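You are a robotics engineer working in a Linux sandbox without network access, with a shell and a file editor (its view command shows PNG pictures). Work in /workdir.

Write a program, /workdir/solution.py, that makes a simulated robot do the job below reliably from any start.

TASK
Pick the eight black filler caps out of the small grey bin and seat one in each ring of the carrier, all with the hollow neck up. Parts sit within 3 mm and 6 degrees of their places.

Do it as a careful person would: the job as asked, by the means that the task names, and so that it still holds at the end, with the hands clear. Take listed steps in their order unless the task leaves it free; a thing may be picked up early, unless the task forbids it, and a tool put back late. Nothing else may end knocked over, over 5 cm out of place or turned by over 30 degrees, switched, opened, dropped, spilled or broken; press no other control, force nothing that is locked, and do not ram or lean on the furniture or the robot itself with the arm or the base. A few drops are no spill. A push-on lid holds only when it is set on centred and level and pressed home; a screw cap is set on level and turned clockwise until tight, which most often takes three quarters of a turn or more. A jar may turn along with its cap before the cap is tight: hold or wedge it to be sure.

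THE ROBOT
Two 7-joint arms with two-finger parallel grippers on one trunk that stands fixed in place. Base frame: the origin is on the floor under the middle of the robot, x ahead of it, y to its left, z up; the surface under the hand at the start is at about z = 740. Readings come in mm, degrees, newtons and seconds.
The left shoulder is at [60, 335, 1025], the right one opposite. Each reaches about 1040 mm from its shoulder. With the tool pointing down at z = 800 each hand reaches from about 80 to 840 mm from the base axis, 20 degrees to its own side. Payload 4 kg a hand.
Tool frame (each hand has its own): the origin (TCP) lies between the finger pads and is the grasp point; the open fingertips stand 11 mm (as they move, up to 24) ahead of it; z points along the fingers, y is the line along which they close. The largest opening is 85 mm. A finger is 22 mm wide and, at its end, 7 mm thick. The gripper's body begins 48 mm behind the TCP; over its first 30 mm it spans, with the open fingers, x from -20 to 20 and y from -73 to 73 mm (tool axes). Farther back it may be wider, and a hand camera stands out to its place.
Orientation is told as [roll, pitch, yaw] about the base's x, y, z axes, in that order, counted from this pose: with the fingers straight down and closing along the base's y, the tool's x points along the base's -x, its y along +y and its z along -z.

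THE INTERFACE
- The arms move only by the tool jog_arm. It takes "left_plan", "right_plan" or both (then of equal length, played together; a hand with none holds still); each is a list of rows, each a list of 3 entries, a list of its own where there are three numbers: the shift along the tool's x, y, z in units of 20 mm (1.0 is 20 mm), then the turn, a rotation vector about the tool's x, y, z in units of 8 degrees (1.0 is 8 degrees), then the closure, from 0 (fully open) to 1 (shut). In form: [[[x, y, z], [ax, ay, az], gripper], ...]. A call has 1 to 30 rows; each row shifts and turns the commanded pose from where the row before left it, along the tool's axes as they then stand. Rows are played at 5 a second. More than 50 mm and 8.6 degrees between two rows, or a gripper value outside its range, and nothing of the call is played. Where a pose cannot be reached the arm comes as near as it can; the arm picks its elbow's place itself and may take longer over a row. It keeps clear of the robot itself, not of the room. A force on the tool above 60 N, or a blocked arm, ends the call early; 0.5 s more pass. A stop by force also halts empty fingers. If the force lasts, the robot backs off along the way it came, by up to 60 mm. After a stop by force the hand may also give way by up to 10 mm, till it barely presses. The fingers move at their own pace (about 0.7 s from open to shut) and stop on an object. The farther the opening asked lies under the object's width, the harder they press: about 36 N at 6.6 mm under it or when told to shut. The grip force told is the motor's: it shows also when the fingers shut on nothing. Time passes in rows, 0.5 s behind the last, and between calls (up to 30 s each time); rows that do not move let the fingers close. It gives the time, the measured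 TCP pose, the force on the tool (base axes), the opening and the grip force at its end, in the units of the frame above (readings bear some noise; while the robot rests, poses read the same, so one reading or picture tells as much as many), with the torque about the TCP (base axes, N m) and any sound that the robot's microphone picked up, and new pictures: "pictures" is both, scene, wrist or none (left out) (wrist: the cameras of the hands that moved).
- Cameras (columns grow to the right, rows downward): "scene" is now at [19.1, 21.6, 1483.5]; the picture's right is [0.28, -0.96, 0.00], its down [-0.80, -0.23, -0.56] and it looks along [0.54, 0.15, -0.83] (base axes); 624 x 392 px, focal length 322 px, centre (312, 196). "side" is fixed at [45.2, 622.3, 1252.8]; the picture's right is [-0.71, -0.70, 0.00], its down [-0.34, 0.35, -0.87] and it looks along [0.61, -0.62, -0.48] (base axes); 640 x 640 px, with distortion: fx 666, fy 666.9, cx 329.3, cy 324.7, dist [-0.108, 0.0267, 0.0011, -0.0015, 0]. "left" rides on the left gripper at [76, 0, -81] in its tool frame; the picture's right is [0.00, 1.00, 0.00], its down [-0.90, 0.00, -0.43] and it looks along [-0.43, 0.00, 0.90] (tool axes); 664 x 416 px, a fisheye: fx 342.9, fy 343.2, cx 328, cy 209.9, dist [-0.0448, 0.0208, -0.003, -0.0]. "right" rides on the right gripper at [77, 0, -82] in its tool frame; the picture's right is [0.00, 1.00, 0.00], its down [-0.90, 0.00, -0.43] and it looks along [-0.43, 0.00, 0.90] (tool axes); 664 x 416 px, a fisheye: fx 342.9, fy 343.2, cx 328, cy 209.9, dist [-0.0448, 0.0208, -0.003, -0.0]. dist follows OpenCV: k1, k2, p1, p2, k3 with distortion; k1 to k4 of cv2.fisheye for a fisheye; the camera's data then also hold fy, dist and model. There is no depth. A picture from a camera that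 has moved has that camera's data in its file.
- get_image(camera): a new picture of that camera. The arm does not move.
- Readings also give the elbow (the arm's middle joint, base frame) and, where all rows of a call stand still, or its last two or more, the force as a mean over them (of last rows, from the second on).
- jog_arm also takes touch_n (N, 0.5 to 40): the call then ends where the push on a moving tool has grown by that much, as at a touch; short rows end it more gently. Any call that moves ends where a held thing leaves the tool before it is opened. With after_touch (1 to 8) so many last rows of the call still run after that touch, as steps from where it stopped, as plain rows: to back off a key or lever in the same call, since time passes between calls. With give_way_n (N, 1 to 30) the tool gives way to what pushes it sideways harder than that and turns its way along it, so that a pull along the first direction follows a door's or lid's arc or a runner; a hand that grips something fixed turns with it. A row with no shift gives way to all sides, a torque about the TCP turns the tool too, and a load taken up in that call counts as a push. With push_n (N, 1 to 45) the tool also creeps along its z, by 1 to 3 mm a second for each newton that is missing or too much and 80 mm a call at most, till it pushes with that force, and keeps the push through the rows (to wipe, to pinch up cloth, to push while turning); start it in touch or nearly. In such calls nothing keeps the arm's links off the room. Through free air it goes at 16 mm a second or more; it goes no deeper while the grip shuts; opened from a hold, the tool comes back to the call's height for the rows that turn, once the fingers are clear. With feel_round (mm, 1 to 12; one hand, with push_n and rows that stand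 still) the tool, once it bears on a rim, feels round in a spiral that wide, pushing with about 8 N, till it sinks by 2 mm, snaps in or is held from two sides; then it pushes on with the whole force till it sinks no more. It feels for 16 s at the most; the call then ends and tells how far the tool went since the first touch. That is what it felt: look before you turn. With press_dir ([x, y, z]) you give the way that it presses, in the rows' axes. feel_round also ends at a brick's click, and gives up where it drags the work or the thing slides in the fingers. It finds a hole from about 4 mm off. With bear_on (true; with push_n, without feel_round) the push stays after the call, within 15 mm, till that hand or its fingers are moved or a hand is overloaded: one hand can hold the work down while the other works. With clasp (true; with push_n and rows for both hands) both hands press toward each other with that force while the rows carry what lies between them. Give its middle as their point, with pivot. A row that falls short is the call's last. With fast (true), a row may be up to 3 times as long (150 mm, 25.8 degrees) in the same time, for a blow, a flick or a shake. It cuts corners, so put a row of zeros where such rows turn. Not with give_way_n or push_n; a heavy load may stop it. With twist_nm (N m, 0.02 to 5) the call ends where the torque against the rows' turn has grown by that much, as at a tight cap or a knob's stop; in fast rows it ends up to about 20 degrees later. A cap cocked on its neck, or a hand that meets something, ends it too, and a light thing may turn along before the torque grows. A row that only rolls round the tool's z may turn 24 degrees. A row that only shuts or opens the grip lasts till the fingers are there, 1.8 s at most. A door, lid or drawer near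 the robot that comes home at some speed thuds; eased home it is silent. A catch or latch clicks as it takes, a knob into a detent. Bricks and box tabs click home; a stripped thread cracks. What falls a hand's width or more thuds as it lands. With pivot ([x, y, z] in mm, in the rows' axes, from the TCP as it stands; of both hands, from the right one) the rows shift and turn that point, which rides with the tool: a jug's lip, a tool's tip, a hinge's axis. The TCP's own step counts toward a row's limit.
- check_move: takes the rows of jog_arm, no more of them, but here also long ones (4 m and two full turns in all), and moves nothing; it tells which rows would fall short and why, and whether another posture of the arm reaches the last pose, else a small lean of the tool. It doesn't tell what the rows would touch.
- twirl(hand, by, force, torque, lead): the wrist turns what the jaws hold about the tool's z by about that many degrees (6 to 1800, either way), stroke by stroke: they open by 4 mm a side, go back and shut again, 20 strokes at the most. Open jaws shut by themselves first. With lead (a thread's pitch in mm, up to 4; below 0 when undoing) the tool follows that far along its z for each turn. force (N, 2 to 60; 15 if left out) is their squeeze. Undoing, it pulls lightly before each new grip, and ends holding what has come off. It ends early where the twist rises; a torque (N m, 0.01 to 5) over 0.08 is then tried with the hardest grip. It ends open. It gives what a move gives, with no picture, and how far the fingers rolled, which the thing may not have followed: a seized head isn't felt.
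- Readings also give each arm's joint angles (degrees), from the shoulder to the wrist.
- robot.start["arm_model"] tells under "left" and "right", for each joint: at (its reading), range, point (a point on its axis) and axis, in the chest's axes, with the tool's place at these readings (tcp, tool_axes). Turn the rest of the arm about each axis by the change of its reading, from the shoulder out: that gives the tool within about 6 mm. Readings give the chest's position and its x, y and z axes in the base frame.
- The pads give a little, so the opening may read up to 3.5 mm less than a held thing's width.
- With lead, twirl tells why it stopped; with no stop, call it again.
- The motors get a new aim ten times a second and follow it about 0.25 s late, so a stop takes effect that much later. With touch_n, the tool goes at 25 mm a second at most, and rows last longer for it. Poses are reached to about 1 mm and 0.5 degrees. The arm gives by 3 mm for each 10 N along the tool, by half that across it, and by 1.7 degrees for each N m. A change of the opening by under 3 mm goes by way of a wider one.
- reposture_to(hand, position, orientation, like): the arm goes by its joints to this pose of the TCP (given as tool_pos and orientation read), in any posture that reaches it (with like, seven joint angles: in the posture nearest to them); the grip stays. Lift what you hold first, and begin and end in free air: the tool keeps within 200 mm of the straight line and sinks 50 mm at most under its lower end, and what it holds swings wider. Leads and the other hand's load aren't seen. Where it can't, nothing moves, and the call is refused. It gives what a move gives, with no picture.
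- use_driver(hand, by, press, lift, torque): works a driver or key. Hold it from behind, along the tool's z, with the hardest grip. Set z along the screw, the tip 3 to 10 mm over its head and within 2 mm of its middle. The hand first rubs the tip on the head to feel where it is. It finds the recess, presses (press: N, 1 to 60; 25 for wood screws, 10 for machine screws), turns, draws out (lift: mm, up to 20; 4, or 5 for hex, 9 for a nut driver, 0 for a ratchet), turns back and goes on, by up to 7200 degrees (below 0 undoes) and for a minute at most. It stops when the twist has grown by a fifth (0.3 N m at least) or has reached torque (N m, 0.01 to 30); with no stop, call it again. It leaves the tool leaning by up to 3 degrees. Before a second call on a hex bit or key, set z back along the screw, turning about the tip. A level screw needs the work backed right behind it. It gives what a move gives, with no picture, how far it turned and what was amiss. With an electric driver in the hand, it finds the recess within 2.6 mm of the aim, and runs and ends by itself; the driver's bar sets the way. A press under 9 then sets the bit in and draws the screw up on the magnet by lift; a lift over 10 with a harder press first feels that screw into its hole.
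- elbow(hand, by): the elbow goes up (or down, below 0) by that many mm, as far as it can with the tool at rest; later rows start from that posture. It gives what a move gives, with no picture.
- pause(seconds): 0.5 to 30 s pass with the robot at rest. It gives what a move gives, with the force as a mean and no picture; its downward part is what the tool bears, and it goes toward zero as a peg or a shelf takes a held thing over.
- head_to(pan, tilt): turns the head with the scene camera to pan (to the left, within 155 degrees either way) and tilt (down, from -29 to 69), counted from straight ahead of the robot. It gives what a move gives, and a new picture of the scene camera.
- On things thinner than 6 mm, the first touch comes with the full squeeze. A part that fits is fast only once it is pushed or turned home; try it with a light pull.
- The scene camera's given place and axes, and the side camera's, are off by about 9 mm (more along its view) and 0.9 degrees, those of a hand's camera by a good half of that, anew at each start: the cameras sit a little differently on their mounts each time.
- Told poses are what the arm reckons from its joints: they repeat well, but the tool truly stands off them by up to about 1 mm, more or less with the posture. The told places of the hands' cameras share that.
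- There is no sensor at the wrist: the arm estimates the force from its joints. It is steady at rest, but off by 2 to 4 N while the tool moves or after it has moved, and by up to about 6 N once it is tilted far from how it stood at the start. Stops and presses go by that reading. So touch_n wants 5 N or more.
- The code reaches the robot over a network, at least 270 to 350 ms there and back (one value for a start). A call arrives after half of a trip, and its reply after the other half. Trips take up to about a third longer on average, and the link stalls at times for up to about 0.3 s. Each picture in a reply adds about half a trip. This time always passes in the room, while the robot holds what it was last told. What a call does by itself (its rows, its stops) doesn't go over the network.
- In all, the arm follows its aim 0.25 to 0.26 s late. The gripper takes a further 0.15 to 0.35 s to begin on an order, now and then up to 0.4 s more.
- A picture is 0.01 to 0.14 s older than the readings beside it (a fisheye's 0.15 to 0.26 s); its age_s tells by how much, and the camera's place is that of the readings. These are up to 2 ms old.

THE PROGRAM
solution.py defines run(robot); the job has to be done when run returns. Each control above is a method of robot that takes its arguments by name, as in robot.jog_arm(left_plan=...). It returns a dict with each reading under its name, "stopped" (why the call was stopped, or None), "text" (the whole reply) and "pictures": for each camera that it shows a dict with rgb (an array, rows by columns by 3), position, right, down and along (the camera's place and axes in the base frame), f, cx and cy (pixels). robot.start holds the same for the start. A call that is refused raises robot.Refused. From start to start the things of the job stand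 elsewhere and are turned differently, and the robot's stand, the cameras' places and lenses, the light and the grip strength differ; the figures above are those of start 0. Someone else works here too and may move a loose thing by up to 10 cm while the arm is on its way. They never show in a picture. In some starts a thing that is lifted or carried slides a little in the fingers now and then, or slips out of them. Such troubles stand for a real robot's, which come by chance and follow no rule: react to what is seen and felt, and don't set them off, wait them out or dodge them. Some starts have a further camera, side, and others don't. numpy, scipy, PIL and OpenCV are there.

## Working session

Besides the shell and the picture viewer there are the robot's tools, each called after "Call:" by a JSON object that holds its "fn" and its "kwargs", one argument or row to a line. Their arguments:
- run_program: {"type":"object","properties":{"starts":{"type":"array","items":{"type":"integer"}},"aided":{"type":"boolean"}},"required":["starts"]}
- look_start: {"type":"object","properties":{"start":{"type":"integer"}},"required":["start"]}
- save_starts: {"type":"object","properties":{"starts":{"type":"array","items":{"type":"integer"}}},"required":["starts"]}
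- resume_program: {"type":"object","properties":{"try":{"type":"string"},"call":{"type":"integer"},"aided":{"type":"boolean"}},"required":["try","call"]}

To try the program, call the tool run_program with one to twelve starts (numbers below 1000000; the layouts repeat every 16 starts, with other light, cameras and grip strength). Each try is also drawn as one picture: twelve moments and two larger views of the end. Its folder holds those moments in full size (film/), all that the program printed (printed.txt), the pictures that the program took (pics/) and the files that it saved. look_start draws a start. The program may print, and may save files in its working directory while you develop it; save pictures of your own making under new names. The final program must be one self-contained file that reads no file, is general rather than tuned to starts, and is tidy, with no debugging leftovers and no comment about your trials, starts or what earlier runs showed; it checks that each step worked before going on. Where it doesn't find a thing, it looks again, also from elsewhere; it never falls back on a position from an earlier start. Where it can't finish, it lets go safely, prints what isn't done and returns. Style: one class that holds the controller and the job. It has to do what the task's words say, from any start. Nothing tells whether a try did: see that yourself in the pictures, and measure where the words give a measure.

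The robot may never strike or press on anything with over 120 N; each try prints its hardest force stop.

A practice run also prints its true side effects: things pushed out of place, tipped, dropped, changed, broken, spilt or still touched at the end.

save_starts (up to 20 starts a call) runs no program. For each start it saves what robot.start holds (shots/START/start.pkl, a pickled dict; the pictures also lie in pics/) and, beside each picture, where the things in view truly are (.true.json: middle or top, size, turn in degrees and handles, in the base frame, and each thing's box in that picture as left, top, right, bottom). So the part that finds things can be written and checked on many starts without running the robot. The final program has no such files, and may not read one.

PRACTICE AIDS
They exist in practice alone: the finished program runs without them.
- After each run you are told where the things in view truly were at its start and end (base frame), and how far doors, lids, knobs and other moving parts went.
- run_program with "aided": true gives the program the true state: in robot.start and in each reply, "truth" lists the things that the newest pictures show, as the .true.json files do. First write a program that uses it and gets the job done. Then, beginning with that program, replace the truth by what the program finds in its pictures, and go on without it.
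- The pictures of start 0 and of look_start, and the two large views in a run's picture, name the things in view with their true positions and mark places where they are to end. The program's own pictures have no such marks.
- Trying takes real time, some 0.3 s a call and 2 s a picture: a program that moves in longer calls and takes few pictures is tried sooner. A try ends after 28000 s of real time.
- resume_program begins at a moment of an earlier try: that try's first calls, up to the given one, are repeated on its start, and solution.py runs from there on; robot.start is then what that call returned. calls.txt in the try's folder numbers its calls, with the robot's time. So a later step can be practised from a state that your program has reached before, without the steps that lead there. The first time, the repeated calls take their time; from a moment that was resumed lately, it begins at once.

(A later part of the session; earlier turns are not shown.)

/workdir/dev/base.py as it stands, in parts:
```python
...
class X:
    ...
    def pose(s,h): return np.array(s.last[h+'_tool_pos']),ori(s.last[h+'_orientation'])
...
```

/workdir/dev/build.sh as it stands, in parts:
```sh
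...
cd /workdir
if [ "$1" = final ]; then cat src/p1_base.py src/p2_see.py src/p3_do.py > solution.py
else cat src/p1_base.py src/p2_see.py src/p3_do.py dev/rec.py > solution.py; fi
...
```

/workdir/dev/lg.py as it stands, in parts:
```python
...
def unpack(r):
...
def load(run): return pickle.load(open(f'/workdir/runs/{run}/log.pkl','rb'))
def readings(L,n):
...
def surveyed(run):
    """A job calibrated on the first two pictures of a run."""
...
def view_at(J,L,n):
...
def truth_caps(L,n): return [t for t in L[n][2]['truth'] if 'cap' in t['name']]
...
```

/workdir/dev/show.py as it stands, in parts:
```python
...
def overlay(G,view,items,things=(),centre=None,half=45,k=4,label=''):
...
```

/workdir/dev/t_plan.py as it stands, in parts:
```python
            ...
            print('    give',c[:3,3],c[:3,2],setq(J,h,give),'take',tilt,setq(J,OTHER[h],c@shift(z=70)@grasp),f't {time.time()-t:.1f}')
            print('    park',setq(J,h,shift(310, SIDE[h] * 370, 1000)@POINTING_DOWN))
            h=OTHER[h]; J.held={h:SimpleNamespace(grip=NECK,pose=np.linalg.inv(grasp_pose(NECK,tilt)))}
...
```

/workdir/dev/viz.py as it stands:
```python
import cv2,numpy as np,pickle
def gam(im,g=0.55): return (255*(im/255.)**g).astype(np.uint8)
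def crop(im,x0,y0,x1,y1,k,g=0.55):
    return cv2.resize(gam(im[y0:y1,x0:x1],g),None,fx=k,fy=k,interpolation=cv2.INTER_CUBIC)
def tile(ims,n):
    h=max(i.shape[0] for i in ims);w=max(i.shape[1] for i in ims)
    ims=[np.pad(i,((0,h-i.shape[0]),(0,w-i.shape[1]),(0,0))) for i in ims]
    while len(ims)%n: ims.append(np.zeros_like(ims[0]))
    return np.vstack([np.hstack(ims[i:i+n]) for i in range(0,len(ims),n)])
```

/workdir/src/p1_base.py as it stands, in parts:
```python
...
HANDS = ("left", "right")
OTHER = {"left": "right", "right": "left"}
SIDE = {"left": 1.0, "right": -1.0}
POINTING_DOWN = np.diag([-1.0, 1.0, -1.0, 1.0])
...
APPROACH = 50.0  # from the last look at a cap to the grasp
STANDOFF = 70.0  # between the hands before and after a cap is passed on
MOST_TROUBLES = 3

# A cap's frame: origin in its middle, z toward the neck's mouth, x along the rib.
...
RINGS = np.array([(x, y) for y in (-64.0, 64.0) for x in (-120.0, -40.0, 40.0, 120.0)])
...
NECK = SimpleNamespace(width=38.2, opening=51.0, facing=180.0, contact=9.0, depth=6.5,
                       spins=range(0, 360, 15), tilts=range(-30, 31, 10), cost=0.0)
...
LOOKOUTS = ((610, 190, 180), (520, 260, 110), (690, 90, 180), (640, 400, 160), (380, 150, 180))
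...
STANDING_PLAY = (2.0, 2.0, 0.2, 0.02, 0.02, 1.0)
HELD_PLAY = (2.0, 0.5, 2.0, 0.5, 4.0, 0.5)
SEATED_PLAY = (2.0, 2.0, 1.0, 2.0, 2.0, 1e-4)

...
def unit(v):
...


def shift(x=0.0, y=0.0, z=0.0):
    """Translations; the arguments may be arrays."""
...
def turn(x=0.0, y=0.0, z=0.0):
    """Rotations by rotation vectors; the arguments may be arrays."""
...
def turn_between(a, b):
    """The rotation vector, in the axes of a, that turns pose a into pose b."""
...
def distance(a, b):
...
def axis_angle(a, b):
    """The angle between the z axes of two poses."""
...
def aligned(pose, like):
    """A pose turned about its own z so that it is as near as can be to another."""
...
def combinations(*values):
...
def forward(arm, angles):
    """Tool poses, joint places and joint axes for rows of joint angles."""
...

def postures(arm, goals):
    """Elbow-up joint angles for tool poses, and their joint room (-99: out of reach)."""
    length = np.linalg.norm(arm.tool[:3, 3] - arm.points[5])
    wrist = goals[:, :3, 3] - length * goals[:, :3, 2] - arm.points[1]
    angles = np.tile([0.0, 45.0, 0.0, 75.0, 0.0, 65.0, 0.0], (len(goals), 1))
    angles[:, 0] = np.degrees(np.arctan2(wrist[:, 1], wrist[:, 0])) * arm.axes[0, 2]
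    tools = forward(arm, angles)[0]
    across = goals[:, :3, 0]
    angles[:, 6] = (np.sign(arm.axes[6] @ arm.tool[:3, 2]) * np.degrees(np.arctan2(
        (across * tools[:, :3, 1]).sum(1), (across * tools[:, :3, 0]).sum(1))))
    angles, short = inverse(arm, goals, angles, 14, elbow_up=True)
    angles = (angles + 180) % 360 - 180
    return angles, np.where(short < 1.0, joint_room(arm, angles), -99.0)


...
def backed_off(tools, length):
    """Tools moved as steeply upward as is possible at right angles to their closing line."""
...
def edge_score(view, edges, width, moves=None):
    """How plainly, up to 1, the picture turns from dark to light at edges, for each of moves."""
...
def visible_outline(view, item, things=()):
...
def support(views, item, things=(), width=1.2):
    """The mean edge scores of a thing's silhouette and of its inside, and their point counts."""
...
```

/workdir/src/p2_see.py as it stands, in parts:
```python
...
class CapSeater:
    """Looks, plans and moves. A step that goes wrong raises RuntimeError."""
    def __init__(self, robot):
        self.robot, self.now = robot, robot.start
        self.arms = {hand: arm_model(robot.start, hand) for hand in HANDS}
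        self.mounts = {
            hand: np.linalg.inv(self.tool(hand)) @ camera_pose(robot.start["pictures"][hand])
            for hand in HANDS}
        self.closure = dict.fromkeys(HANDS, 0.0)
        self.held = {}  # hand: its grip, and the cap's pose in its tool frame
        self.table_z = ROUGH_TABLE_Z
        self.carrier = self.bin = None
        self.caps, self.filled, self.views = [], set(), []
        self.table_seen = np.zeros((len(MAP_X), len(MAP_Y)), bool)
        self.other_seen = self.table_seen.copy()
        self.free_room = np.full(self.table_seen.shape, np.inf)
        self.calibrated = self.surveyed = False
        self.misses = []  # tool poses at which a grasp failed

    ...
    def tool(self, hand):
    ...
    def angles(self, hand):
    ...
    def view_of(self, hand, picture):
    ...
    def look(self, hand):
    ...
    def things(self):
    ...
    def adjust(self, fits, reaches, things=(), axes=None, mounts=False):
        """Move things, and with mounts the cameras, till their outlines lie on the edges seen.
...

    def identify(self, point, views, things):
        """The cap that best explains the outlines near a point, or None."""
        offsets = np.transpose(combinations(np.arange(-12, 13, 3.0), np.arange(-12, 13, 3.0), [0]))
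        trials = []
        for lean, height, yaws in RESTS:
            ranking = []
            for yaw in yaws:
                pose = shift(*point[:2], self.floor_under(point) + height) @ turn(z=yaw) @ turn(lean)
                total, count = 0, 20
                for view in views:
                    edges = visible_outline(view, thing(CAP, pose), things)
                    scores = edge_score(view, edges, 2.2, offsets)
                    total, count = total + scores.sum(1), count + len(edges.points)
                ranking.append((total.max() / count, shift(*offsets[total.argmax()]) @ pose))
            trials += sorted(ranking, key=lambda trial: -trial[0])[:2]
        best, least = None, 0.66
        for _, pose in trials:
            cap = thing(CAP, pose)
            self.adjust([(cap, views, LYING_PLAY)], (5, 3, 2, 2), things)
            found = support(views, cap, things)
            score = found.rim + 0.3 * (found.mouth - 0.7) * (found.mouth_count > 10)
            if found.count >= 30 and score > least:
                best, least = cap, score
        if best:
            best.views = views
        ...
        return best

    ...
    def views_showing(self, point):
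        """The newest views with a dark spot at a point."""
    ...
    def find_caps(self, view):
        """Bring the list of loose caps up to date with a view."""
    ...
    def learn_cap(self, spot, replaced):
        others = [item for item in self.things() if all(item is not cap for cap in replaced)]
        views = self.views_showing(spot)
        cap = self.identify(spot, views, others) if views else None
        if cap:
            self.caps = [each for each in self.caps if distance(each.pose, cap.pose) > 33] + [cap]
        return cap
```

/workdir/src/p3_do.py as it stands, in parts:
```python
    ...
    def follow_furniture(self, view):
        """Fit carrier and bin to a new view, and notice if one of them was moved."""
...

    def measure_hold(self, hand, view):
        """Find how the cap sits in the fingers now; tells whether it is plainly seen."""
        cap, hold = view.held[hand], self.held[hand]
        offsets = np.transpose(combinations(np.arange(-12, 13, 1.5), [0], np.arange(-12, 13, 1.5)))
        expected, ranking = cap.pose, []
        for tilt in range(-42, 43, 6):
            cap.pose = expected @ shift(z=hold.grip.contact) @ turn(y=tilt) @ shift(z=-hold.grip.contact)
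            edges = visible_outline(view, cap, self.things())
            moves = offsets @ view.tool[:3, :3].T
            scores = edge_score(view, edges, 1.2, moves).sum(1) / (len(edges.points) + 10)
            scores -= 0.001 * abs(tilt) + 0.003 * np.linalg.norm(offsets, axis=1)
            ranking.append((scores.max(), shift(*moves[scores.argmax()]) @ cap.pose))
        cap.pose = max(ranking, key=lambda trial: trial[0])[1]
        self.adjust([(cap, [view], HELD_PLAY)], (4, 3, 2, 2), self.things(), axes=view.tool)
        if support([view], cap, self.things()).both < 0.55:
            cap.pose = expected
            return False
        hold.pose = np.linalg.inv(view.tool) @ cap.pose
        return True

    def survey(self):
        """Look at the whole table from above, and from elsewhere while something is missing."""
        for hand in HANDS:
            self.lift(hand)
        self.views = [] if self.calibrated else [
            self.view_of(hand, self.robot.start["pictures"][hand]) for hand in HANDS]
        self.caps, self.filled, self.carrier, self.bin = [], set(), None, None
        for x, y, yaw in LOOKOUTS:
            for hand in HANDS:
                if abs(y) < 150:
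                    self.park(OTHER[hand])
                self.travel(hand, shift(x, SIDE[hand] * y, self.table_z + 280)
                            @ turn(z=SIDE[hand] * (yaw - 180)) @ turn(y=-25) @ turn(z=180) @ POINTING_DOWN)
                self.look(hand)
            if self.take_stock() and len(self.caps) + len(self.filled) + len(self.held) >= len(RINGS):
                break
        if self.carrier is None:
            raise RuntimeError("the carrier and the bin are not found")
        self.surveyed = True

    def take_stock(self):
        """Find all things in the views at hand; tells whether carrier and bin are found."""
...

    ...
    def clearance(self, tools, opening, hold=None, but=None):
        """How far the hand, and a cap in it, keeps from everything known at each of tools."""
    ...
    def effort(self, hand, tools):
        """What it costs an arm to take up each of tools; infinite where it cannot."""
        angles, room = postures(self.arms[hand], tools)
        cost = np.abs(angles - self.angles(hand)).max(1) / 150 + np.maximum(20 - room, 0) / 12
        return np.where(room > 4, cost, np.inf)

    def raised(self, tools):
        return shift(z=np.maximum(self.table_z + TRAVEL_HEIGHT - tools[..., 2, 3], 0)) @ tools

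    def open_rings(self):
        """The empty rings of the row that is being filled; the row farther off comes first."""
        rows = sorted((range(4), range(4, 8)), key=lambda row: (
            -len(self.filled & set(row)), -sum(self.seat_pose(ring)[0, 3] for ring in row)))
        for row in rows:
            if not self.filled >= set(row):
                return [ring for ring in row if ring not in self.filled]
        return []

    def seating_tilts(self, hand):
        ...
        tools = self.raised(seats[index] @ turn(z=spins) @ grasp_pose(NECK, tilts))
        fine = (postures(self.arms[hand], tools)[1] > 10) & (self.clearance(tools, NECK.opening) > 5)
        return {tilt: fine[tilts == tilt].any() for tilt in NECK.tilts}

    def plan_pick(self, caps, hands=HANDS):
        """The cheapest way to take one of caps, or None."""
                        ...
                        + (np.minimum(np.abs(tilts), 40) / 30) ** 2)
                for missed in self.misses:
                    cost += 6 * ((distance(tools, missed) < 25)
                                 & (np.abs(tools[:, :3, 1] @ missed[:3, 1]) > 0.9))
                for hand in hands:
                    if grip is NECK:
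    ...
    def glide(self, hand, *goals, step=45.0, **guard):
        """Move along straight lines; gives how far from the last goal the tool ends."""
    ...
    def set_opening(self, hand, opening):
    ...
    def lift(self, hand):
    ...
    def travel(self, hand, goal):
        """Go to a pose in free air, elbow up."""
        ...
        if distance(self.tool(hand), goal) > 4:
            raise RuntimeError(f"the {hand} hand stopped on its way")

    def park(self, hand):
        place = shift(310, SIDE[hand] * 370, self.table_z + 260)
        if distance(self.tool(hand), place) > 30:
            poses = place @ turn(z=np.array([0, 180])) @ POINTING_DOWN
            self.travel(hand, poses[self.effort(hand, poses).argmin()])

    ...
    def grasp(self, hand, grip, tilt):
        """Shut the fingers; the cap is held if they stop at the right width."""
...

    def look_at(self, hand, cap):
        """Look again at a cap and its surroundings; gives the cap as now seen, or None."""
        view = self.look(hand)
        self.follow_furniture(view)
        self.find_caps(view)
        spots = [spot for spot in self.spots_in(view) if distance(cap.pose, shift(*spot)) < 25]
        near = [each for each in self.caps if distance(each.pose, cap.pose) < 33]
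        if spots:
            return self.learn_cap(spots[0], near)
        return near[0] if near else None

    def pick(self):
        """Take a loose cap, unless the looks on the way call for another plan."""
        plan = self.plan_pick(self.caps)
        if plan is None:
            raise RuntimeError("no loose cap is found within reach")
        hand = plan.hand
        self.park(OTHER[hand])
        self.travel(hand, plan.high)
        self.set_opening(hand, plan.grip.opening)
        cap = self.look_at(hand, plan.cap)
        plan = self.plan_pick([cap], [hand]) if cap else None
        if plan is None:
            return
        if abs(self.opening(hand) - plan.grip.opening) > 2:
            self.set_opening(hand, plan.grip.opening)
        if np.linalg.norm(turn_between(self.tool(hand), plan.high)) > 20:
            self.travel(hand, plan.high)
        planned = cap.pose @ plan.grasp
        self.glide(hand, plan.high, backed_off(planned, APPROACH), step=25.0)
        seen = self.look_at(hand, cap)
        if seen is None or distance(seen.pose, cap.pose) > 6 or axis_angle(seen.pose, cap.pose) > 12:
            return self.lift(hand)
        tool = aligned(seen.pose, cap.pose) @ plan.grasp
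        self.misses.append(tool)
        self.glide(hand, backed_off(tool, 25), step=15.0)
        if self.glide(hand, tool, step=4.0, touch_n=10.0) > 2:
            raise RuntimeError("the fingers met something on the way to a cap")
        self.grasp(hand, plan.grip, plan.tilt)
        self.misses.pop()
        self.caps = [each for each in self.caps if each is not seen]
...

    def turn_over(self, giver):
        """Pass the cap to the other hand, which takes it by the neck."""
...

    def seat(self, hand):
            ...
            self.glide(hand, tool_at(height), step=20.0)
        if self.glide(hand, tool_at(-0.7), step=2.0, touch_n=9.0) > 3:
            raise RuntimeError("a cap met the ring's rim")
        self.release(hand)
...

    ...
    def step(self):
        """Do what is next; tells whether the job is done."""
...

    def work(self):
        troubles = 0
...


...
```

```bash
cd /workdir && for s in 6 9; do grep -n -m3 -B2 gone runs/007_start$s/printed.txt | cut -c1-150; done; grep -n -B3 REFUSED runs/007_start1/printed.txt | cut -c1-200 | head -20
cat > dev/t_glare.py <<'E'
exec(open('/workdir/dev/lg.py').read())
import re
ims=[]
for run in sys.argv[1:]:
    J,L=surveyed(run); txt=open(f'/workdir/runs/{run}/printed.txt').read()
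    ns=[int(m) for m in re.findall(r'#(\d+)\]   look_at gone',txt)][:2]
    for n in ns:
        v=view_at(J,L,n); tc=truth_caps(L,n)
        t=min(tc,key=lambda t:np.linalg.norm(t['centre']-v.tool[:3,3]))
        c=min(J.caps,key=lambda c:np.linalg.norm(c.pose[:3,3]-t['centre']))
        f=support([v],c,J.things()); print(run,n,t['centre'],t['tilt'],c.pose[:3,3],f, axis_angle(c.pose,shift()),np.degrees(np.arccos(unit(v.pose[:3,3]-c.pose[:3,3])@c.pose[:3,2])))
        ims.append(show.overlay(G,v,[],J.things(),c.pose[:3,3],70,3,f'{run} {n}'))
        ims.append(show.overlay(G,v,[(c,(0,0,255))],J.things(),c.pose[:3,3],70,3,f'{run} {n}'))
cv2.imwrite('/workdir/v/a.png',tile(ims,4))
E
python3 dev/t_glare.py 007_start6 007_start9
```

```text
13-[75s #34]   look_at err [-0.4  0.8  0.1] tilt 161/162 3 views; caps 8
14-[75s #34] plan left 38.2 tilt 10 cost 0.3 [537.6 -71.2 762.1]
15:[80s #37]   look_at gone
16-[84s #38] plan left 38.2 tilt 10 cost 0.3 [537.6 -71.2 762.1]
17:[88s #42]   look_at gone
18-[88s #42] plan left 38.2 tilt 10 cost 0.3 [537.6 -71.2 762.1]
19:[94s #46]   look_at gone
18-[136s #56]   release right F [0.4, 1.3, 2.0] cap at [339.9  29.7 759. ] carrier err [-0.  0.]
19-[141s #60] plan right 38.2 tilt 10 cost 0.9 [ 706.6 -258.3  762.2]
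20:[148s #64]   look_at gone
21-[148s #64] plan right 38.2 tilt 10 cost 0.3 [ 706.6 -258.3  762.2]
22:[153s #68]   look_at gone
23-[153s #68] plan right 38.2 tilt 10 cost 0.3 [ 706.6 -258.3  762.2]
24:[158s #72]   look_at gone
25-[119s #62]   look_at err [-0.5 -0.4 -0.5] tilt 162/162 2 views; caps 6
26-[126s #65]   grasp right 38.9 F [-0.5, 0.0, -0.1]
27-[128s #66] seat right
28:   #67 REFUSED reposture_to it found no way there; nothing moved
--
30-[139s #73]   ring 3 None err [-161.2    7.    -1.9] tilt 180/180
31-[159s #79] survey: filled [0, 1] table 738.7 carrier [639.6 290.2 738.7] bin [ 672.2 -108.9  738.7] caps [(678, -156, 761, 18), (770, -306, 756, 179), (772, 116, 756, 179), (485, 122, 756, 179), (7
32-[159s #79] seat right
33:   #82 REFUSED reposture_to it found no way there; nothing moved
--
35-[185s #88]   ring 3 None err [-161.4    6.8   -1.6] tilt 180/180
36-[206s #94] survey: filled [0, 1] table 739.3 carrier [639.4 290.  739.3] bin [ 671.9 -108.7  739.3] caps [(678, -156, 761, 18), (769, -306, 756, 179), (772, 116, 756, 179), (485, 122, 756, 179), (7
37-[206s #94] seat right
38:   #97 REFUSED reposture_to it found no way there; nothing moved
--
40-[233s #103]   ring 3 None err [-161.5    7.    -1.9] tilt 180/180
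41-[253s #109] survey: filled [0, 1] table 739.2 carrier [639.4 289.9 739.2] bin [ 671.8 -109.2  739.2] caps [(678, -156, 761, 18), (769, -306, 756, 179), (772, 116, 756, 179), (485, 122, 756, 179), (
42-[253s #109] seat right
43:   #112 REFUSED reposture_to it found no way there; nothing moved
007_start6 37 [538.0, -72.0, 762.0] 162 [537.5 -70.7 761.9] namespace(rim=np.float64(0.37831704512886377), mouth=np.float64(0.6608845283245218), both=np.float32(0.5073636), count=np.int64(69), mouth_count=np.int64(58)) 18.54978815748435 14.646342557707651
007_start6 42 [538.0, -72.0, 762.0] 162 [537.5 -70.7 761.9] namespace(rim=np.float64(0.4850595137652229), mouth=np.float64(0.4830695514021249), both=np.float32(0.4841435), count=np.int64(68), mouth_count=np.int64(58)) 18.54978815748435 7.797829968777151
007_start9 64 [706.0, -258.0, 762.0] 162 [ 706.4 -257.6  761.9] namespace(rim=np.float64(0.225608305497603), mouth=np.float64(0.46361255645751953), both=np.float32(0.33693287), count=np.int64(66), mouth_count=np.int64(58)) 18.60965969853876 11.513138580880794
007_start9 68 [706.0, -258.0, 762.0] 162 [ 706.4 -257.6  761.9] namespace(rim=np.float64(0.2068064140551018), mouth=np.float64(0.4875473482855435), both=np.float32(0.33812076), count=np.int64(66), mouth_count=np.int64(58)) 18.60965969853876 11.431590460306236
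```

View /workdir/v/a.png

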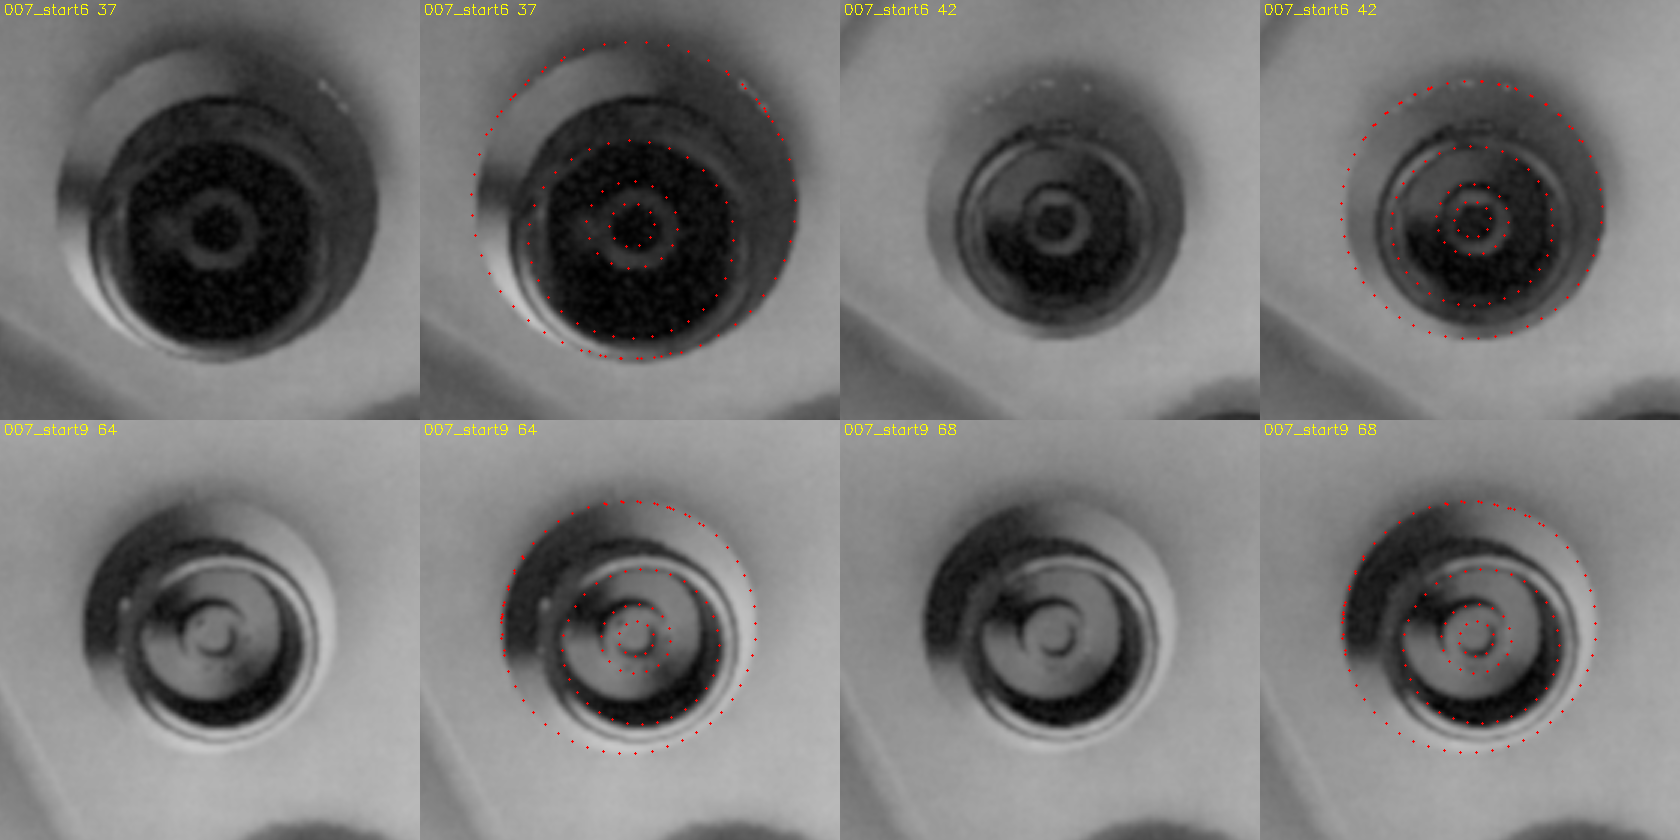

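```bash
cd /workdir && cat > dev/t_arm.py <<'E'
exec(open('/workdir/dev/lg.py').read())
def pts(arm,q):
    t,p,_=forward(arm,np.array(q,float)[None]); k=np.array([p[0,1],p[0,3],p[0,5],t[0,:3,3]])
    return np.vstack([np.linspace(k[i],k[i+1],8) for i in range(3)]),k
for run in sys.argv[1:]:
    L=load(run); J=CapSeater(SimpleNamespace(start=unpack(L[0][2]))); t=0
    if run==sys.argv[1]: print(J.arms['left'].limits, J.arms['left'].points, J.arms['left'].axes)
    for n,(name,kw,r) in enumerate(L[:125]):
        if name=='reposture_to':
            b=readings(L,n-1); h=kw['hand']; o=OTHER[h]
            A,k=pts(J.arms[h],kw['like']); B,_=pts(J.arms[o],b[o+'_joint angles'])
            print(run,n,h,np.array(kw['position']).round(),np.array(kw['like']).round(),'gap %.0f'%cdist(A,B).min(),'REFUSED' if isinstance(r,str) else 'dt %.1f dq %.0f off %.0f'%(r['t']-b['t'],np.abs(np.array(r[h+'_joint angles'])-b[h+'_joint angles']).max(),np.abs(np.array(r[h+'_joint angles'])-kw['like']).max()))
E
python3 dev/t_arm.py 007_start0 007_start1 | cut -c1-170
```

```text
[[-175.  175.]
 [-126.  126.]
 [-175.  175.]
 [  14.  145.]
 [-175.  175.]
 [-117.  117.]
 [-175.  175.]] [[  59.9  330.   896.4]
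 [  59.9  335.4 1024.8]
 [ 102.1  341.9 1230.9]
 [ 141.6  336.4 1437.6]
 [ 324.3  237.9 1417.8]
 [ 418.6  190.7 1407.5]
 [ 418.4  190.6 1240. ]] [[ 0.   0.  -1. ]
 [-0.   1.   0. ]
 [ 0.2  0.   1. ]
 [ 0.4  0.9 -0.1]
 [ 0.9 -0.4 -0.1]
 [ 0.4  0.9 -0. ]
 [-0.   0.  -1. ]]
007_start0 1 left [ 610.  190. 1020.] [ 18.  21.   0.  91.  11.  45. -24.] gap 365 dt 9.9 dq 177 off 1
007_start0 4 right [ 610. -190. 1020.] [ 18.  21.   0.  91.  11.  45. -24.] gap 379 dt 10.1 dq 169 off 1
007_start0 7 left [ 310.  370. 1000.] [ -9.  -4.   0. 120.  -0.  65.   9.] gap 585 dt 10.6 dq 33 off 1
007_start0 8 right [665. -57. 885.] [ 27.  52.   0.  55.   7.  68. -50.] gap 511 dt 2.8 dq 36 off 1
007_start0 19 right [502. 116. 885.] [ 41.  55.   0.  49.  -9.  80. -62.] gap 334 dt 2.6 dq 15 off 0
007_start0 31 right [ 683. -161.  885.] [ 11.  58.   0.  42.  -7.  85. -57.] gap 642 dt 3.2 dq 30 off 1
007_start0 42 right [572. 147. 885.] [ 46.  56.   0.  46.   7.  70. -41.] gap 311 dt 3.4 dq 33 off 1
007_start0 54 right [591. -20. 885.] [30. 48.  0. 63. -0. 68. 12.] gap 482 dt 4.8 dq 53 off 2
007_start0 65 right [645. 174. 885.] [41. 59.  0. 44.  2. 58. -5.] gap 361 dt 2.0 dq 20 off 0
007_start0 77 right [ 588. -204.  885.] [16. 48.  0. 63.  5. 80. 42.] gap 607 dt 4.2 dq 46 off 2
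007_start0 88 right [716. 204. 885.] [ 43.  67.   0.  29.  12.  56. 155.] gap 344 dt 6.8 dq 112 off 4
007_start0 100 left [ 610.  190. 1020.] [ 18.  21.   0.  91.  11.  45. -24.] gap 26 REFUSED
007_start0 101 left [ 610.  190. 1020.] [ 18.  21.   0.  91.  11.  45. -24.] gap 26 REFUSED
007_start0 102 left [ 610.  190. 1020.] [ 18.  21.   0.  91.  11.  45. -24.] gap 26 REFUSED
007_start1 1 left [ 533.  237. 1034.] [-13.  26. -41.  82.  22.  75.  64.] gap 353 dt 4.8 dq 76 off 0
007_start1 2 left [ 610.  190. 1020.] [ 18.  21.   0.  91.  11.  45. -24.] gap 315 dt 5.5 dq 88 off 0
007_start1 5 right [ 610. -190. 1020.] [ 18.  21.   0.  91.  11.  45. -24.] gap 380 dt 9.8 dq 164 off 0
007_start1 8 right [ 310. -370.  999.] [ -9.  -4.   0. 120.   0.  64.   9.] gap 585 dt 9.7 dq 33 off 7
007_start1 9 left [663. -49. 884.] [ 34.  50.   0.  61.   5.  51. -45.] gap 444 dt 2.3 dq 29 off 1
007_start1 20 left [683. 352. 884.] [ -2.  51.   0.  58.  -0.  72. -10.] gap 671 dt 3.0 dq 38 off 0
007_start1 32 left [597. -23. 884.] [ 31.  62.   0.  35.  -6.  91. -67.] gap 461 dt 4.6 dq 56 off 2
007_start1 43 left [761. 346. 884.] [  2.  60.   0.  39.   9.  76. -61.] gap 671 dt 3.1 dq 29 off 1
007_start1 55 left [310. 370. 999.] [ -9.  -4.   0. 120.  -0.  64.   9.] gap 665 dt 5.6 dq 76 off 1
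007_start1 56 right [ 584. -202.  884.] [19. 44.  0. 72. 10. 71. 49.] gap 583 dt 3.2 dq 49 off 1
007_start1 67 right [517. 356. 884.] [ 62.  65.   0.  33.  20.  58. 138.] gap 112 REFUSED
007_start1 68 left [ 610.  190. 1019.] [ 18.  21.   0.  91.  11.  45. -25.] gap 339 dt 3.1 dq 34 off 1
007_start1 71 right [ 610. -190. 1019.] [ 18.  21.   0.  91.  11.  45. -25.] gap 380 dt 5.2 dq 72 off 1
007_start1 74 left [ 520.  260. 1019.] [ -7.  18.   0.  96. -27.  63.  89.] gap 458 dt 10.2 dq 114 off 2
007_start1 77 right [ 520. -260. 1019.] [ -7.  18.   0.  96. -27.  63.  89.] gap 521 dt 7.3 dq 112 off 1
007_start1 80 left [310. 370. 999.] [ -9.  -4.   0. 120.  -0.  64.   9.] gap 664 dt 9.7 dq 80 off 3
007_start1 81 right [488.  49. 967.] [42. 30.  1. 84. -1. 53. 98.] gap 370 dt 3.3 dq 49 off 2
007_start1 82 right [517. 357. 884.] [ 62.  66.   0.  33.  20.  58. 138.] gap 111 REFUSED
007_start1 83 left [ 610.  190. 1019.] [ 18.  21.   0.  91.  11.  45. -25.] gap 190 dt 3.3 dq 34 off 0
007_start1 86 right [ 610. -190. 1019.] [ 18.  21.   0.  91.  11.  45. -25.] gap 381 dt 7.7 dq 121 off 1
007_start1 89 left [ 520.  260. 1019.] [ -7.  18.   0.  95. -27.  64.  89.] gap 456 dt 10.4 dq 114 off 1
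007_start1 92 right [ 520. -260. 1019.] [ -7.  18.   0.  96. -27.  63.  89.] gap 520 dt 7.2 dq 112 off 3
007_start1 95 left [310. 370. 999.] [ -9.  -4.   0. 120.  -0.  64.   9.] gap 665 dt 10.1 dq 80 off 3
007_start1 96 right [489.  48. 967.] [41. 30. -0. 84. -0. 53. 98.] gap 371 dt 3.3 dq 50 off 1
007_start1 97 right [517. 357. 884.] [ 62.  65.   0.  33.  20.  58. 138.] gap 112 REFUSED
007_start1 98 left [ 610.  190. 1019.] [ 18.  21.   0.  91.  11.  45. -24.] gap 191 dt 3.1 dq 34 off 1
007_start1 101 right [ 610. -190. 1019.] [ 18.  21.   0.  91.  11.  45. -24.] gap 380 dt 7.6 dq 121 off 1
007_start1 104 left [ 520.  260. 1019.] [ -7.  18.   0.  96. -27.  63.  89.] gap 458 dt 10.1 dq 114 off 2
007_start1 107 right [ 520. -260. 1019.] [ -7.  18.   0.  96. -27.  63.  89.] gap 521 dt 7.3 dq 112 off 2
007_start1 110 left [310. 370. 999.] [ -9.  -4.   0. 120.  -0.  64.   9.] gap 664 dt 9.7 dq 79 off 2
007_start1 111 right [488.  49. 966.] [41. 30.  0. 84. -0. 53. 98.] gap 370 dt 3.2 dq 50 off 0
007_start1 112 right [517. 357. 884.] [ 63.  65.   0.  33.  20.  58. 137.] gap 111 REFUSED
```

```bash
cd /workdir && python3 - <<'E'
import re
def sub(path, old, new, count=1):
    s=open(path).read(); assert s.count(old)>=1,(path,old); open(path,'w').write(s.replace(old,new,count))
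P1,P2,P3='src/p1_base.py','src/p2_see.py','src/p3_do.py'
sub(P1,'MOST_TROUBLES = 3\n','ARM_GAP = 185.0  # between the middle lines of the two arms\nMOST_TROUBLES = 4\n')
sub(P1,'HELD_PLAY = (2.0, 0.5, 2.0, 0.5, 4.0, 0.5)\n','HELD_PLAY = (0.3, 0.3, 0.3, 0.1, 0.1, 0.1)\nSLID_PLAY = (1.0, 0.5, 1.0, 0.5, 2.0, 0.5)\n')
sub(P1,'''def postures(arm, goals):''','''def arm_points(arm, angles):
    """Points along the middle line of an arm, for rows of joint angles."""
    tools, points, _ = forward(arm, angles)
    joints = [points[:, 1], points[:, 3], points[:, 5], tools[:, :3, 3]]
    return np.hstack([np.linspace(a, b, 6, axis=1) for a, b in zip(joints, joints[1:])])


def postures(arm, goals):''')
sub(P2,'''        self.misses = []  # tool poses at which a grasp failed''','''        self.misses = []  # tool poses at which a grasp or a move failed''')
sub(P2,'''            found = support(views, cap, things)
            score = found.rim + 0.3 * (found.mouth - 0.7) * (found.mouth_count > 10)
            if found.count >= 30 and score > least:
                best, least = cap, score
''','''            found = support(views, cap, things)
            score = found.rim + 0.3 * (found.mouth - 0.7) * (found.mouth_count > 10)
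            if found.count >= 30 and score > least and self.shows(views[-1], cap, things):
                best, least = cap, score
''')
sub(P2,'''    def identify(self, point, views, things):''','''    @staticmethod
    def shows(view, cap, things):
        """Whether a view bears a cap out at all: in glare little of its outline is left."""
        return support([view], cap, things, 1.8).both > 0.2

    def identify(self, point, views, things):''')
sub(P2,'''        views = self.views_showing(spot)
        cap = self.identify(spot, views, others) if views else None
        if cap:
            self.caps = [each for each in self.caps if distance(each.pose, cap.pose) > 33] + [cap]
        return cap
''','''        views = self.views_showing(spot)
        for some in [views] * bool(views) + [[view] for view in views[::-1] if len(views) > 1]:
            cap = self.identify(spot, some, others)
            if cap and self.shows(views[-1], cap, others):
                self.caps = [each for each in self.caps if distance(each.pose, cap.pose) > 33]
                self.caps.append(cap)
                return cap
        return None
''')
s=open(P3).read()
a=s.index('    def measure_hold('); b=s.index('    def take_stock(')
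s=s[:a]+'''    def measure_hold(self, hand, view):
        """Find how the cap sits in the fingers now; tells whether it is seen there."""
        cap, hold, things = view.held[hand], self.held[hand], self.things()
        offsets = np.transpose(combinations(np.arange(-12, 13, 1.5), [0], np.arange(-12, 13, 1.5)))
        moves, pivot = offsets @ view.tool[:3, :3].T, shift(z=hold.grip.contact)
        expected, ranking = cap.pose, []
        for tilt in range(-42, 43, 6):
            cap.pose = expected @ pivot @ turn(y=tilt) @ np.linalg.inv(pivot)
            edges = visible_outline(view, cap, things)
            scores = edge_score(view, edges, 1.2, moves).sum(1) / (len(edges.points) + 10)
            scores -= 0.001 * abs(tilt) + 0.003 * np.linalg.norm(offsets, axis=1)
            ranking.append((scores.max(), shift(*moves[scores.argmax()]) @ cap.pose))
        slid = max(ranking, key=lambda trial: trial[0])[1]
        best, least = None, 0.3
        for pose, play in ((expected, HELD_PLAY), (slid, SLID_PLAY)):
            cap.pose = pose
            self.adjust([(cap, [view], play)], (4, 3, 2, 2), things, axes=view.tool)
            score = support([view], cap, things, 0.8).both
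            if score > least:
                best = cap.pose
            least = max(score + 0.12, 0.5)
        cap.pose = expected if best is None else best
        hold.pose = np.linalg.inv(view.tool) @ cap.pose
        return best is not None

    def survey(self):
        """Look at the whole table from above, and from elsewhere while something is missing."""
        for hand in HANDS:
            self.lift(hand)
        self.views = [] if self.calibrated else [
            self.view_of(hand, self.robot.start["pictures"][hand]) for hand in HANDS]
        for x, y, yaw in LOOKOUTS:
            for hand in HANDS:
                if SIDE[hand] * self.tool(OTHER[hand])[1, 3] > y - 330:
                    self.park(OTHER[hand])
                self.travel(hand, shift(x, SIDE[hand] * y, self.table_z + 280)
                            @ turn(z=SIDE[hand] * (yaw - 180)) @ turn(y=-25) @ turn(z=180)
                            @ POINTING_DOWN)
                self.look(hand)
            if self.take_stock() and len(self.caps) + len(self.filled) + len(self.held) >= len(RINGS):
                break
        if self.carrier is None:
            raise RuntimeError("the carrier and the bin are not found")
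        self.surveyed = True

'''+s[b:]
open(P3,'w').write(s)
sub(P3,'''        cost = np.abs(angles - self.angles(hand)).max(1) / 150 + np.maximum(20 - room, 0) / 12
        return np.where(room > 4, cost, np.inf)
''','''        cost = np.abs(angles - self.angles(hand)).max(1) / 150 + np.maximum(20 - room, 0) / 12
        for missed in self.misses:
            alike = np.abs(tools[:, :3, 1] @ missed[:3, 1]) > 0.9
            cost += 6 * (alike & (distance(tools, missed) < 25))
        other = self.arms[OTHER[hand]]
        parked = arm_points(other, postures(other, self.parking(OTHER[hand]))[0])[0]
        gaps = cdist(arm_points(self.arms[hand], angles).reshape(-1, 3), parked)
        return np.where((room > 4) & (gaps.reshape(len(tools), -1).min(1) > ARM_GAP), cost, np.inf)

    def parking(self, hand):
        """The poses in which a hand may wait at its own side."""
        return (shift(345, SIDE[hand] * 420, self.table_z + 180)
                @ turn(z=np.array([180, SIDE[hand] * 20])) @ POINTING_DOWN)
''')
sub(P3,'''                for missed in self.misses:
                    cost += 6 * ((distance(tools, missed) < 25)
                                 & (np.abs(tools[:, :3, 1] @ missed[:3, 1]) > 0.9))
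''','')
sub(P3,'''        fine = (postures(self.arms[hand], tools)[1] > 10) & (self.clearance(tools, NECK.opening) > 5)
''','''        fine = np.isfinite(self.effort(hand, tools)) & (self.clearance(tools, NECK.opening) > 5)
''')
sub(P3,'''        place = shift(310, SIDE[hand] * 370, self.table_z + 260)
        if distance(self.tool(hand), place) > 30:
            poses = place @ turn(z=np.array([0, 180])) @ POINTING_DOWN
            self.travel''','''        poses = self.parking(hand)
        if distance(self.tool(hand), poses[0]) > 30:
            self.travel''')
sub(P3,'''        self.lift(hand)
        if np.abs(angles - self.angles(hand)).max() < 25''','''        self.lift(hand)
        self.misses.append(goal)
        if np.abs(angles - self.angles(hand)).max() < 25''')
sub(P3,'''            raise RuntimeError(f"the {hand} hand stopped on its way")
''','''            raise RuntimeError(f"the {hand} hand stopped on its way")
        self.misses.pop()
''')
s=open(P3).read()
a=s.index('    def look_at('); b=s.index('    def turn_over(')
s=s[:a]+'''    def look_at(self, hand, cap):
        """Look again at a cap and its surroundings; gives the cap as now seen, or None."""
        view = self.look(hand)
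        self.follow_furniture(view)
        self.find_caps(view)
        near = [each for each in self.caps if distance(each.pose, cap.pose) < 33]
        if near and self.shows(view, near[0], self.things()):
            return self.learn_cap(near[0].pose[:3, 3], near) or near[0]
        self.caps = [each for each in self.caps if distance(each.pose, cap.pose) >= 33]
        return None

    def pick(self):
        """Take a loose cap, unless the looks on the way call for another plan."""
        plan = self.plan_pick(self.caps)
        if plan is None:
            raise RuntimeError("no loose cap is found within reach")
        hand, first = plan.hand, plan
        self.park(OTHER[hand])
        self.travel(hand, plan.high)
        self.set_opening(hand, plan.grip.opening)
        cap = self.look_at(hand, plan.cap)
        plan = self.plan_pick([cap], [hand]) if cap else None
        if plan is None:
            return self.misses.append(first.high)
        if plan.grip is not first.grip:
            self.set_opening(hand, plan.grip.opening)
        if np.linalg.norm(turn_between(self.tool(hand), plan.high)) > 20:
            self.travel(hand, plan.high)
        self.misses.append(cap.pose @ plan.grasp)
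        self.glide(hand, plan.high, backed_off(cap.pose @ plan.grasp, APPROACH), step=25.0)
        seen = self.look_at(hand, cap)
        if seen is None or distance(seen.pose, cap.pose) > 6 or axis_angle(seen.pose, cap.pose) > 12:
            return self.lift(hand)
        tool = aligned(seen.pose, cap.pose) @ plan.grasp
        self.glide(hand, backed_off(tool, 25), step=15.0)
        if self.glide(hand, tool, step=4.0, touch_n=10.0) > 2:
            raise RuntimeError("the fingers met something on the way to a cap")
        self.grasp(hand, plan.grip, plan.tilt)
        self.misses.pop()
        self.caps = [each for each in self.caps if each is not seen]
        self.glide(hand, self.raised(self.tool(hand)), step=20.0)

'''+s[b:]
s=s.replace('''touch_n=9.0) > 3:
            raise RuntimeError("a cap met the ring's rim")''','''touch_n=9.0) > 5:
            raise RuntimeError("a cap met the ring's rim")''')
a=s.index('    def work(')
s=s[:a]+'''    def give_up(self):
        """Put down what is held, and clear the hands away."""
        for action in (self.put_down, self.park):
            for hand in HANDS:
                try:
                    if hand in self.held or action == self.park:
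                        action(hand)
                except (RuntimeError, self.robot.Refused) as trouble:
                    print(f"In clearing the {hand} hand away: {trouble}.")
        print(f"Not done: {len(RINGS) - len(self.filled)} rings are not seen to hold a cap.")

    def work(self):
        troubles = 0
        for _ in range(60):
            try:
                if self.step():
                    return
            except (RuntimeError, self.robot.Refused) as trouble:
                print(f"Looking again: {trouble}.")
                self.surveyed, troubles = False, troubles + 1
                if troubles > MOST_TROUBLES:
                    break
        self.give_up()


def run(robot):
    CapSeater(robot).work()
'''
open(P3,'w').write(s)
E
python3 dev/t_hold.py 007_start0 007_start1 007_start6 007_start9 | cut -c1-170; sed -i 's/shift(310, SIDE\[h\] \* 370, 1000)@POINTING_DOWN/J.parking(h)[1]/' dev/t_plan.py; python3 dev/t_plan.py 1 | cut -c1-170
```

```text
007_start0 21 38.2 -10 True [-0.3  0.  -0.3] 0.0 1.00/32 0.99/47 err [-0.   0.2  0.1] tilt 179.9/180
007_start0 24 38.2 -10 True [-0.3  0.1 -0.3] -0.0 1.00/31 0.99/47 err [-0.6  0.1  0.4] tilt 179.3/179
007_start0 44 38.2 10 True [-0.2 -0.1 -0.1] 0.0 1.00/15 0.64/55 err [ 0.   0.4 -0.2] tilt 179.8/179
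007_start0 47 38.2 10 True [-4.3 -0.1  4.7] -4.8 0.99/24 0.87/58 err [-2.3  0.1 -5.8] tilt 176.5/172
007_start0 67 38.2 20 True [ 0.2 -0.2  0.2] 0.0 1.00/4 0.54/54 err [-1.3  0.3 -0.5] tilt 179.8/180
007_start0 70 38.2 20 True [ 0.2 -0.   0.2] -0.0 1.00/11 0.50/55 err [-0.9 -0.4 -1.2] tilt 177.8/178
007_start0 90 38.2 -30 True [0.6 0.2 1.1] 5.2 1.00/47 0.00/0 err [ 1.   1.1 -1.5] tilt 174.7/178
007_start0 93 38.2 -30 True [0.1 0.2 0.2] 0.0 0.88/39 0.85/33 err [ 0.9  0.5 -0.8] tilt 177.8/179
007_start1 22 38.2 0 True [-2. -0.  1.] -5.2 1.00/20 0.95/57 err [-1.7 -0.3 -1.3] tilt 174.7/179
007_start1 25 38.2 0 True [-0.3  0.1 -0.2] 0.0 0.98/15 1.00/51 err [ 0.  -0.5 -0.1] tilt 174.4/175
007_start1 45 38.2 10 True [ 0.1 -0.1  0.3] -0.0 0.99/38 0.92/56 err [-0.5 -0.7 -1. ] tilt 179.9/179
007_start1 48 38.2 10 True [0.2 0.1 0.3] -0.0 0.87/20 0.93/56 err [ 0.1 -0.5 -0.6] tilt 175.3/175
007_start6 21 38.2 0 True [-0.3  0.2  0.1] -0.0 1.00/26 0.77/50 err [-0.3 -0.3  0.3] tilt 179.9/179
007_start6 24 38.2 0 True [-0.2  0.   0.1] 0.0 0.98/23 0.86/50 err [-0.1  0.3 -0.2] tilt 175.2/175
007_start9 22 38.2 10 True [-0.5  0.  -0.5] 0.0 1.00/35 0.72/55 err [ 0.3 -0.2  0.4] tilt 179.8/179
007_start9 25 38.2 10 True [-0.3  0.2 -0.3] 0.0 1.00/15 0.85/55 err [ 0.1 -0.4 -0.7] tilt 175.3/175
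007_start9 51 38.2 10 True [-0.4  0.2 -0.4] 0.0 0.98/33 0.86/55 err [-0.1  0.1 -0.5] tilt 175.4/172
007_start9 54 38.2 10 True [-0.5  0.1 -0.7] 0.0 1.00/53 0.72/55 err [-0.5 -0.3  0.5] tilt 178.9/175
1 True 10 {4} ['empty', 'empty', 'empty', 'empty', 'seated', 'empty', 'empty', 'empty'] 8.124684810638428
  lookout left q[ 18  21   0  91  11  45 -24] room 54 vias 2
  lookout left q[ -7  18   0  95 -27  64  89] room 50 vias 1
  lookout left q[ 26  36   0  66  13  56 -31] room 52 vias 1
  lookout left q[-14  25   0  85 -18  50  43] room 60 vias 1
  lookout left q[ 43  -2   0 120  24  46 -57] room 25 vias 1
  lookout right q[ 18  21   0  91  11  45 -24] room 54 vias 1
  lookout right q[ -7  18   0  96 -27  64  89] room 49 vias 1
  lookout right q[ 26  36   0  66  13  56 -31] room 52 vias 1
  lookout right q[-14  25   0  85 -18  50  43] room 60 vias 1
  lookout right q[ 43  -2   0 120  24  46 -57] room 25 vias 1
 pick right w38.2 tilt -10 cost 1.0 [671.5 -59.7 761.2] q[ 26  48   0  65   5  57 -80] room 51 vias 1 t 0.2
    seat 7 q[  48   61    0   36   -7   75 -140] room 22 vias 1
 pick right w38.2 tilt -20 cost 1.0 [587.6 -21.6 761.2] q[  22   54    0   53  -14   78 -134] room 39 vias 1 t 0.5
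    seat 6 q[  42   61    0   39  -11   63 -146] room 25 vias 1
 pick right w38.2 tilt 30 cost 1.5 [ 584.  -199.7  761.2] q[  16   49    0   63    5   81 -140] room 35 vias 1 t 0.5
    seat 5 q[ 48  65   0  33  20  58 -44] room 19 vias 1
 pick right w38.2 tilt 30 cost 1.5 [ 679.1 -157.3  761.4] q[ 20  50   0  60  12  66 -73] room 46 vias 1 t 0.4
    seat 3 q[ 52  62   0  41 -13  49  26] room 27 vias 2
 pick left w38.2 tilt -20 cost 2.0 [ 755.  -109.1  761.6] q[  33   62    0   37    0   57 -130] room 23 vias 1 t 0.7
    seat 0 q[  -5   48    0   66  -10   48 -151] room 24 vias 2
 pick right w53.8 tilt 0 cost 4.3 [485.1 122.2 756.6] q[46 50  0 59  0 71  9] room 45 vias 1 t 0.7
    give [420.   60.  899.1] [0. 1. 0.] q[  10   63    0  119 -100   90  137] room 26 vias 2 take 0 q[ -21   63    0  115  -69   91 -136] room 26 vias 2 t 0.5
    park q[-18   9   0 123   0  48 178] room -3 vias 1
    seat 2 q[ -3  40   0  79   0  61 -69] room 56 vias 3
 pick right w53.8 tilt 10 cost 6.0 [ 770.1 -307.3  756.6] q[ -2  64   0  29 -10  84  72] room 15 vias 1 t 0.6
    give [480.  -60.  899.1] [-0.  1.  0.] q[ -7  69   0 113 -89  97 136] room 20 vias 2 take 0 q[  -2   64    0  108  -88   90 -143] room 27 vias 2 t 0.5
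    park q[-18   9   0 123   0  48 178] room -3 vias 1
    seat 1 q[ -2  51   0  58   0  72 -55] room 44 vias 3
```

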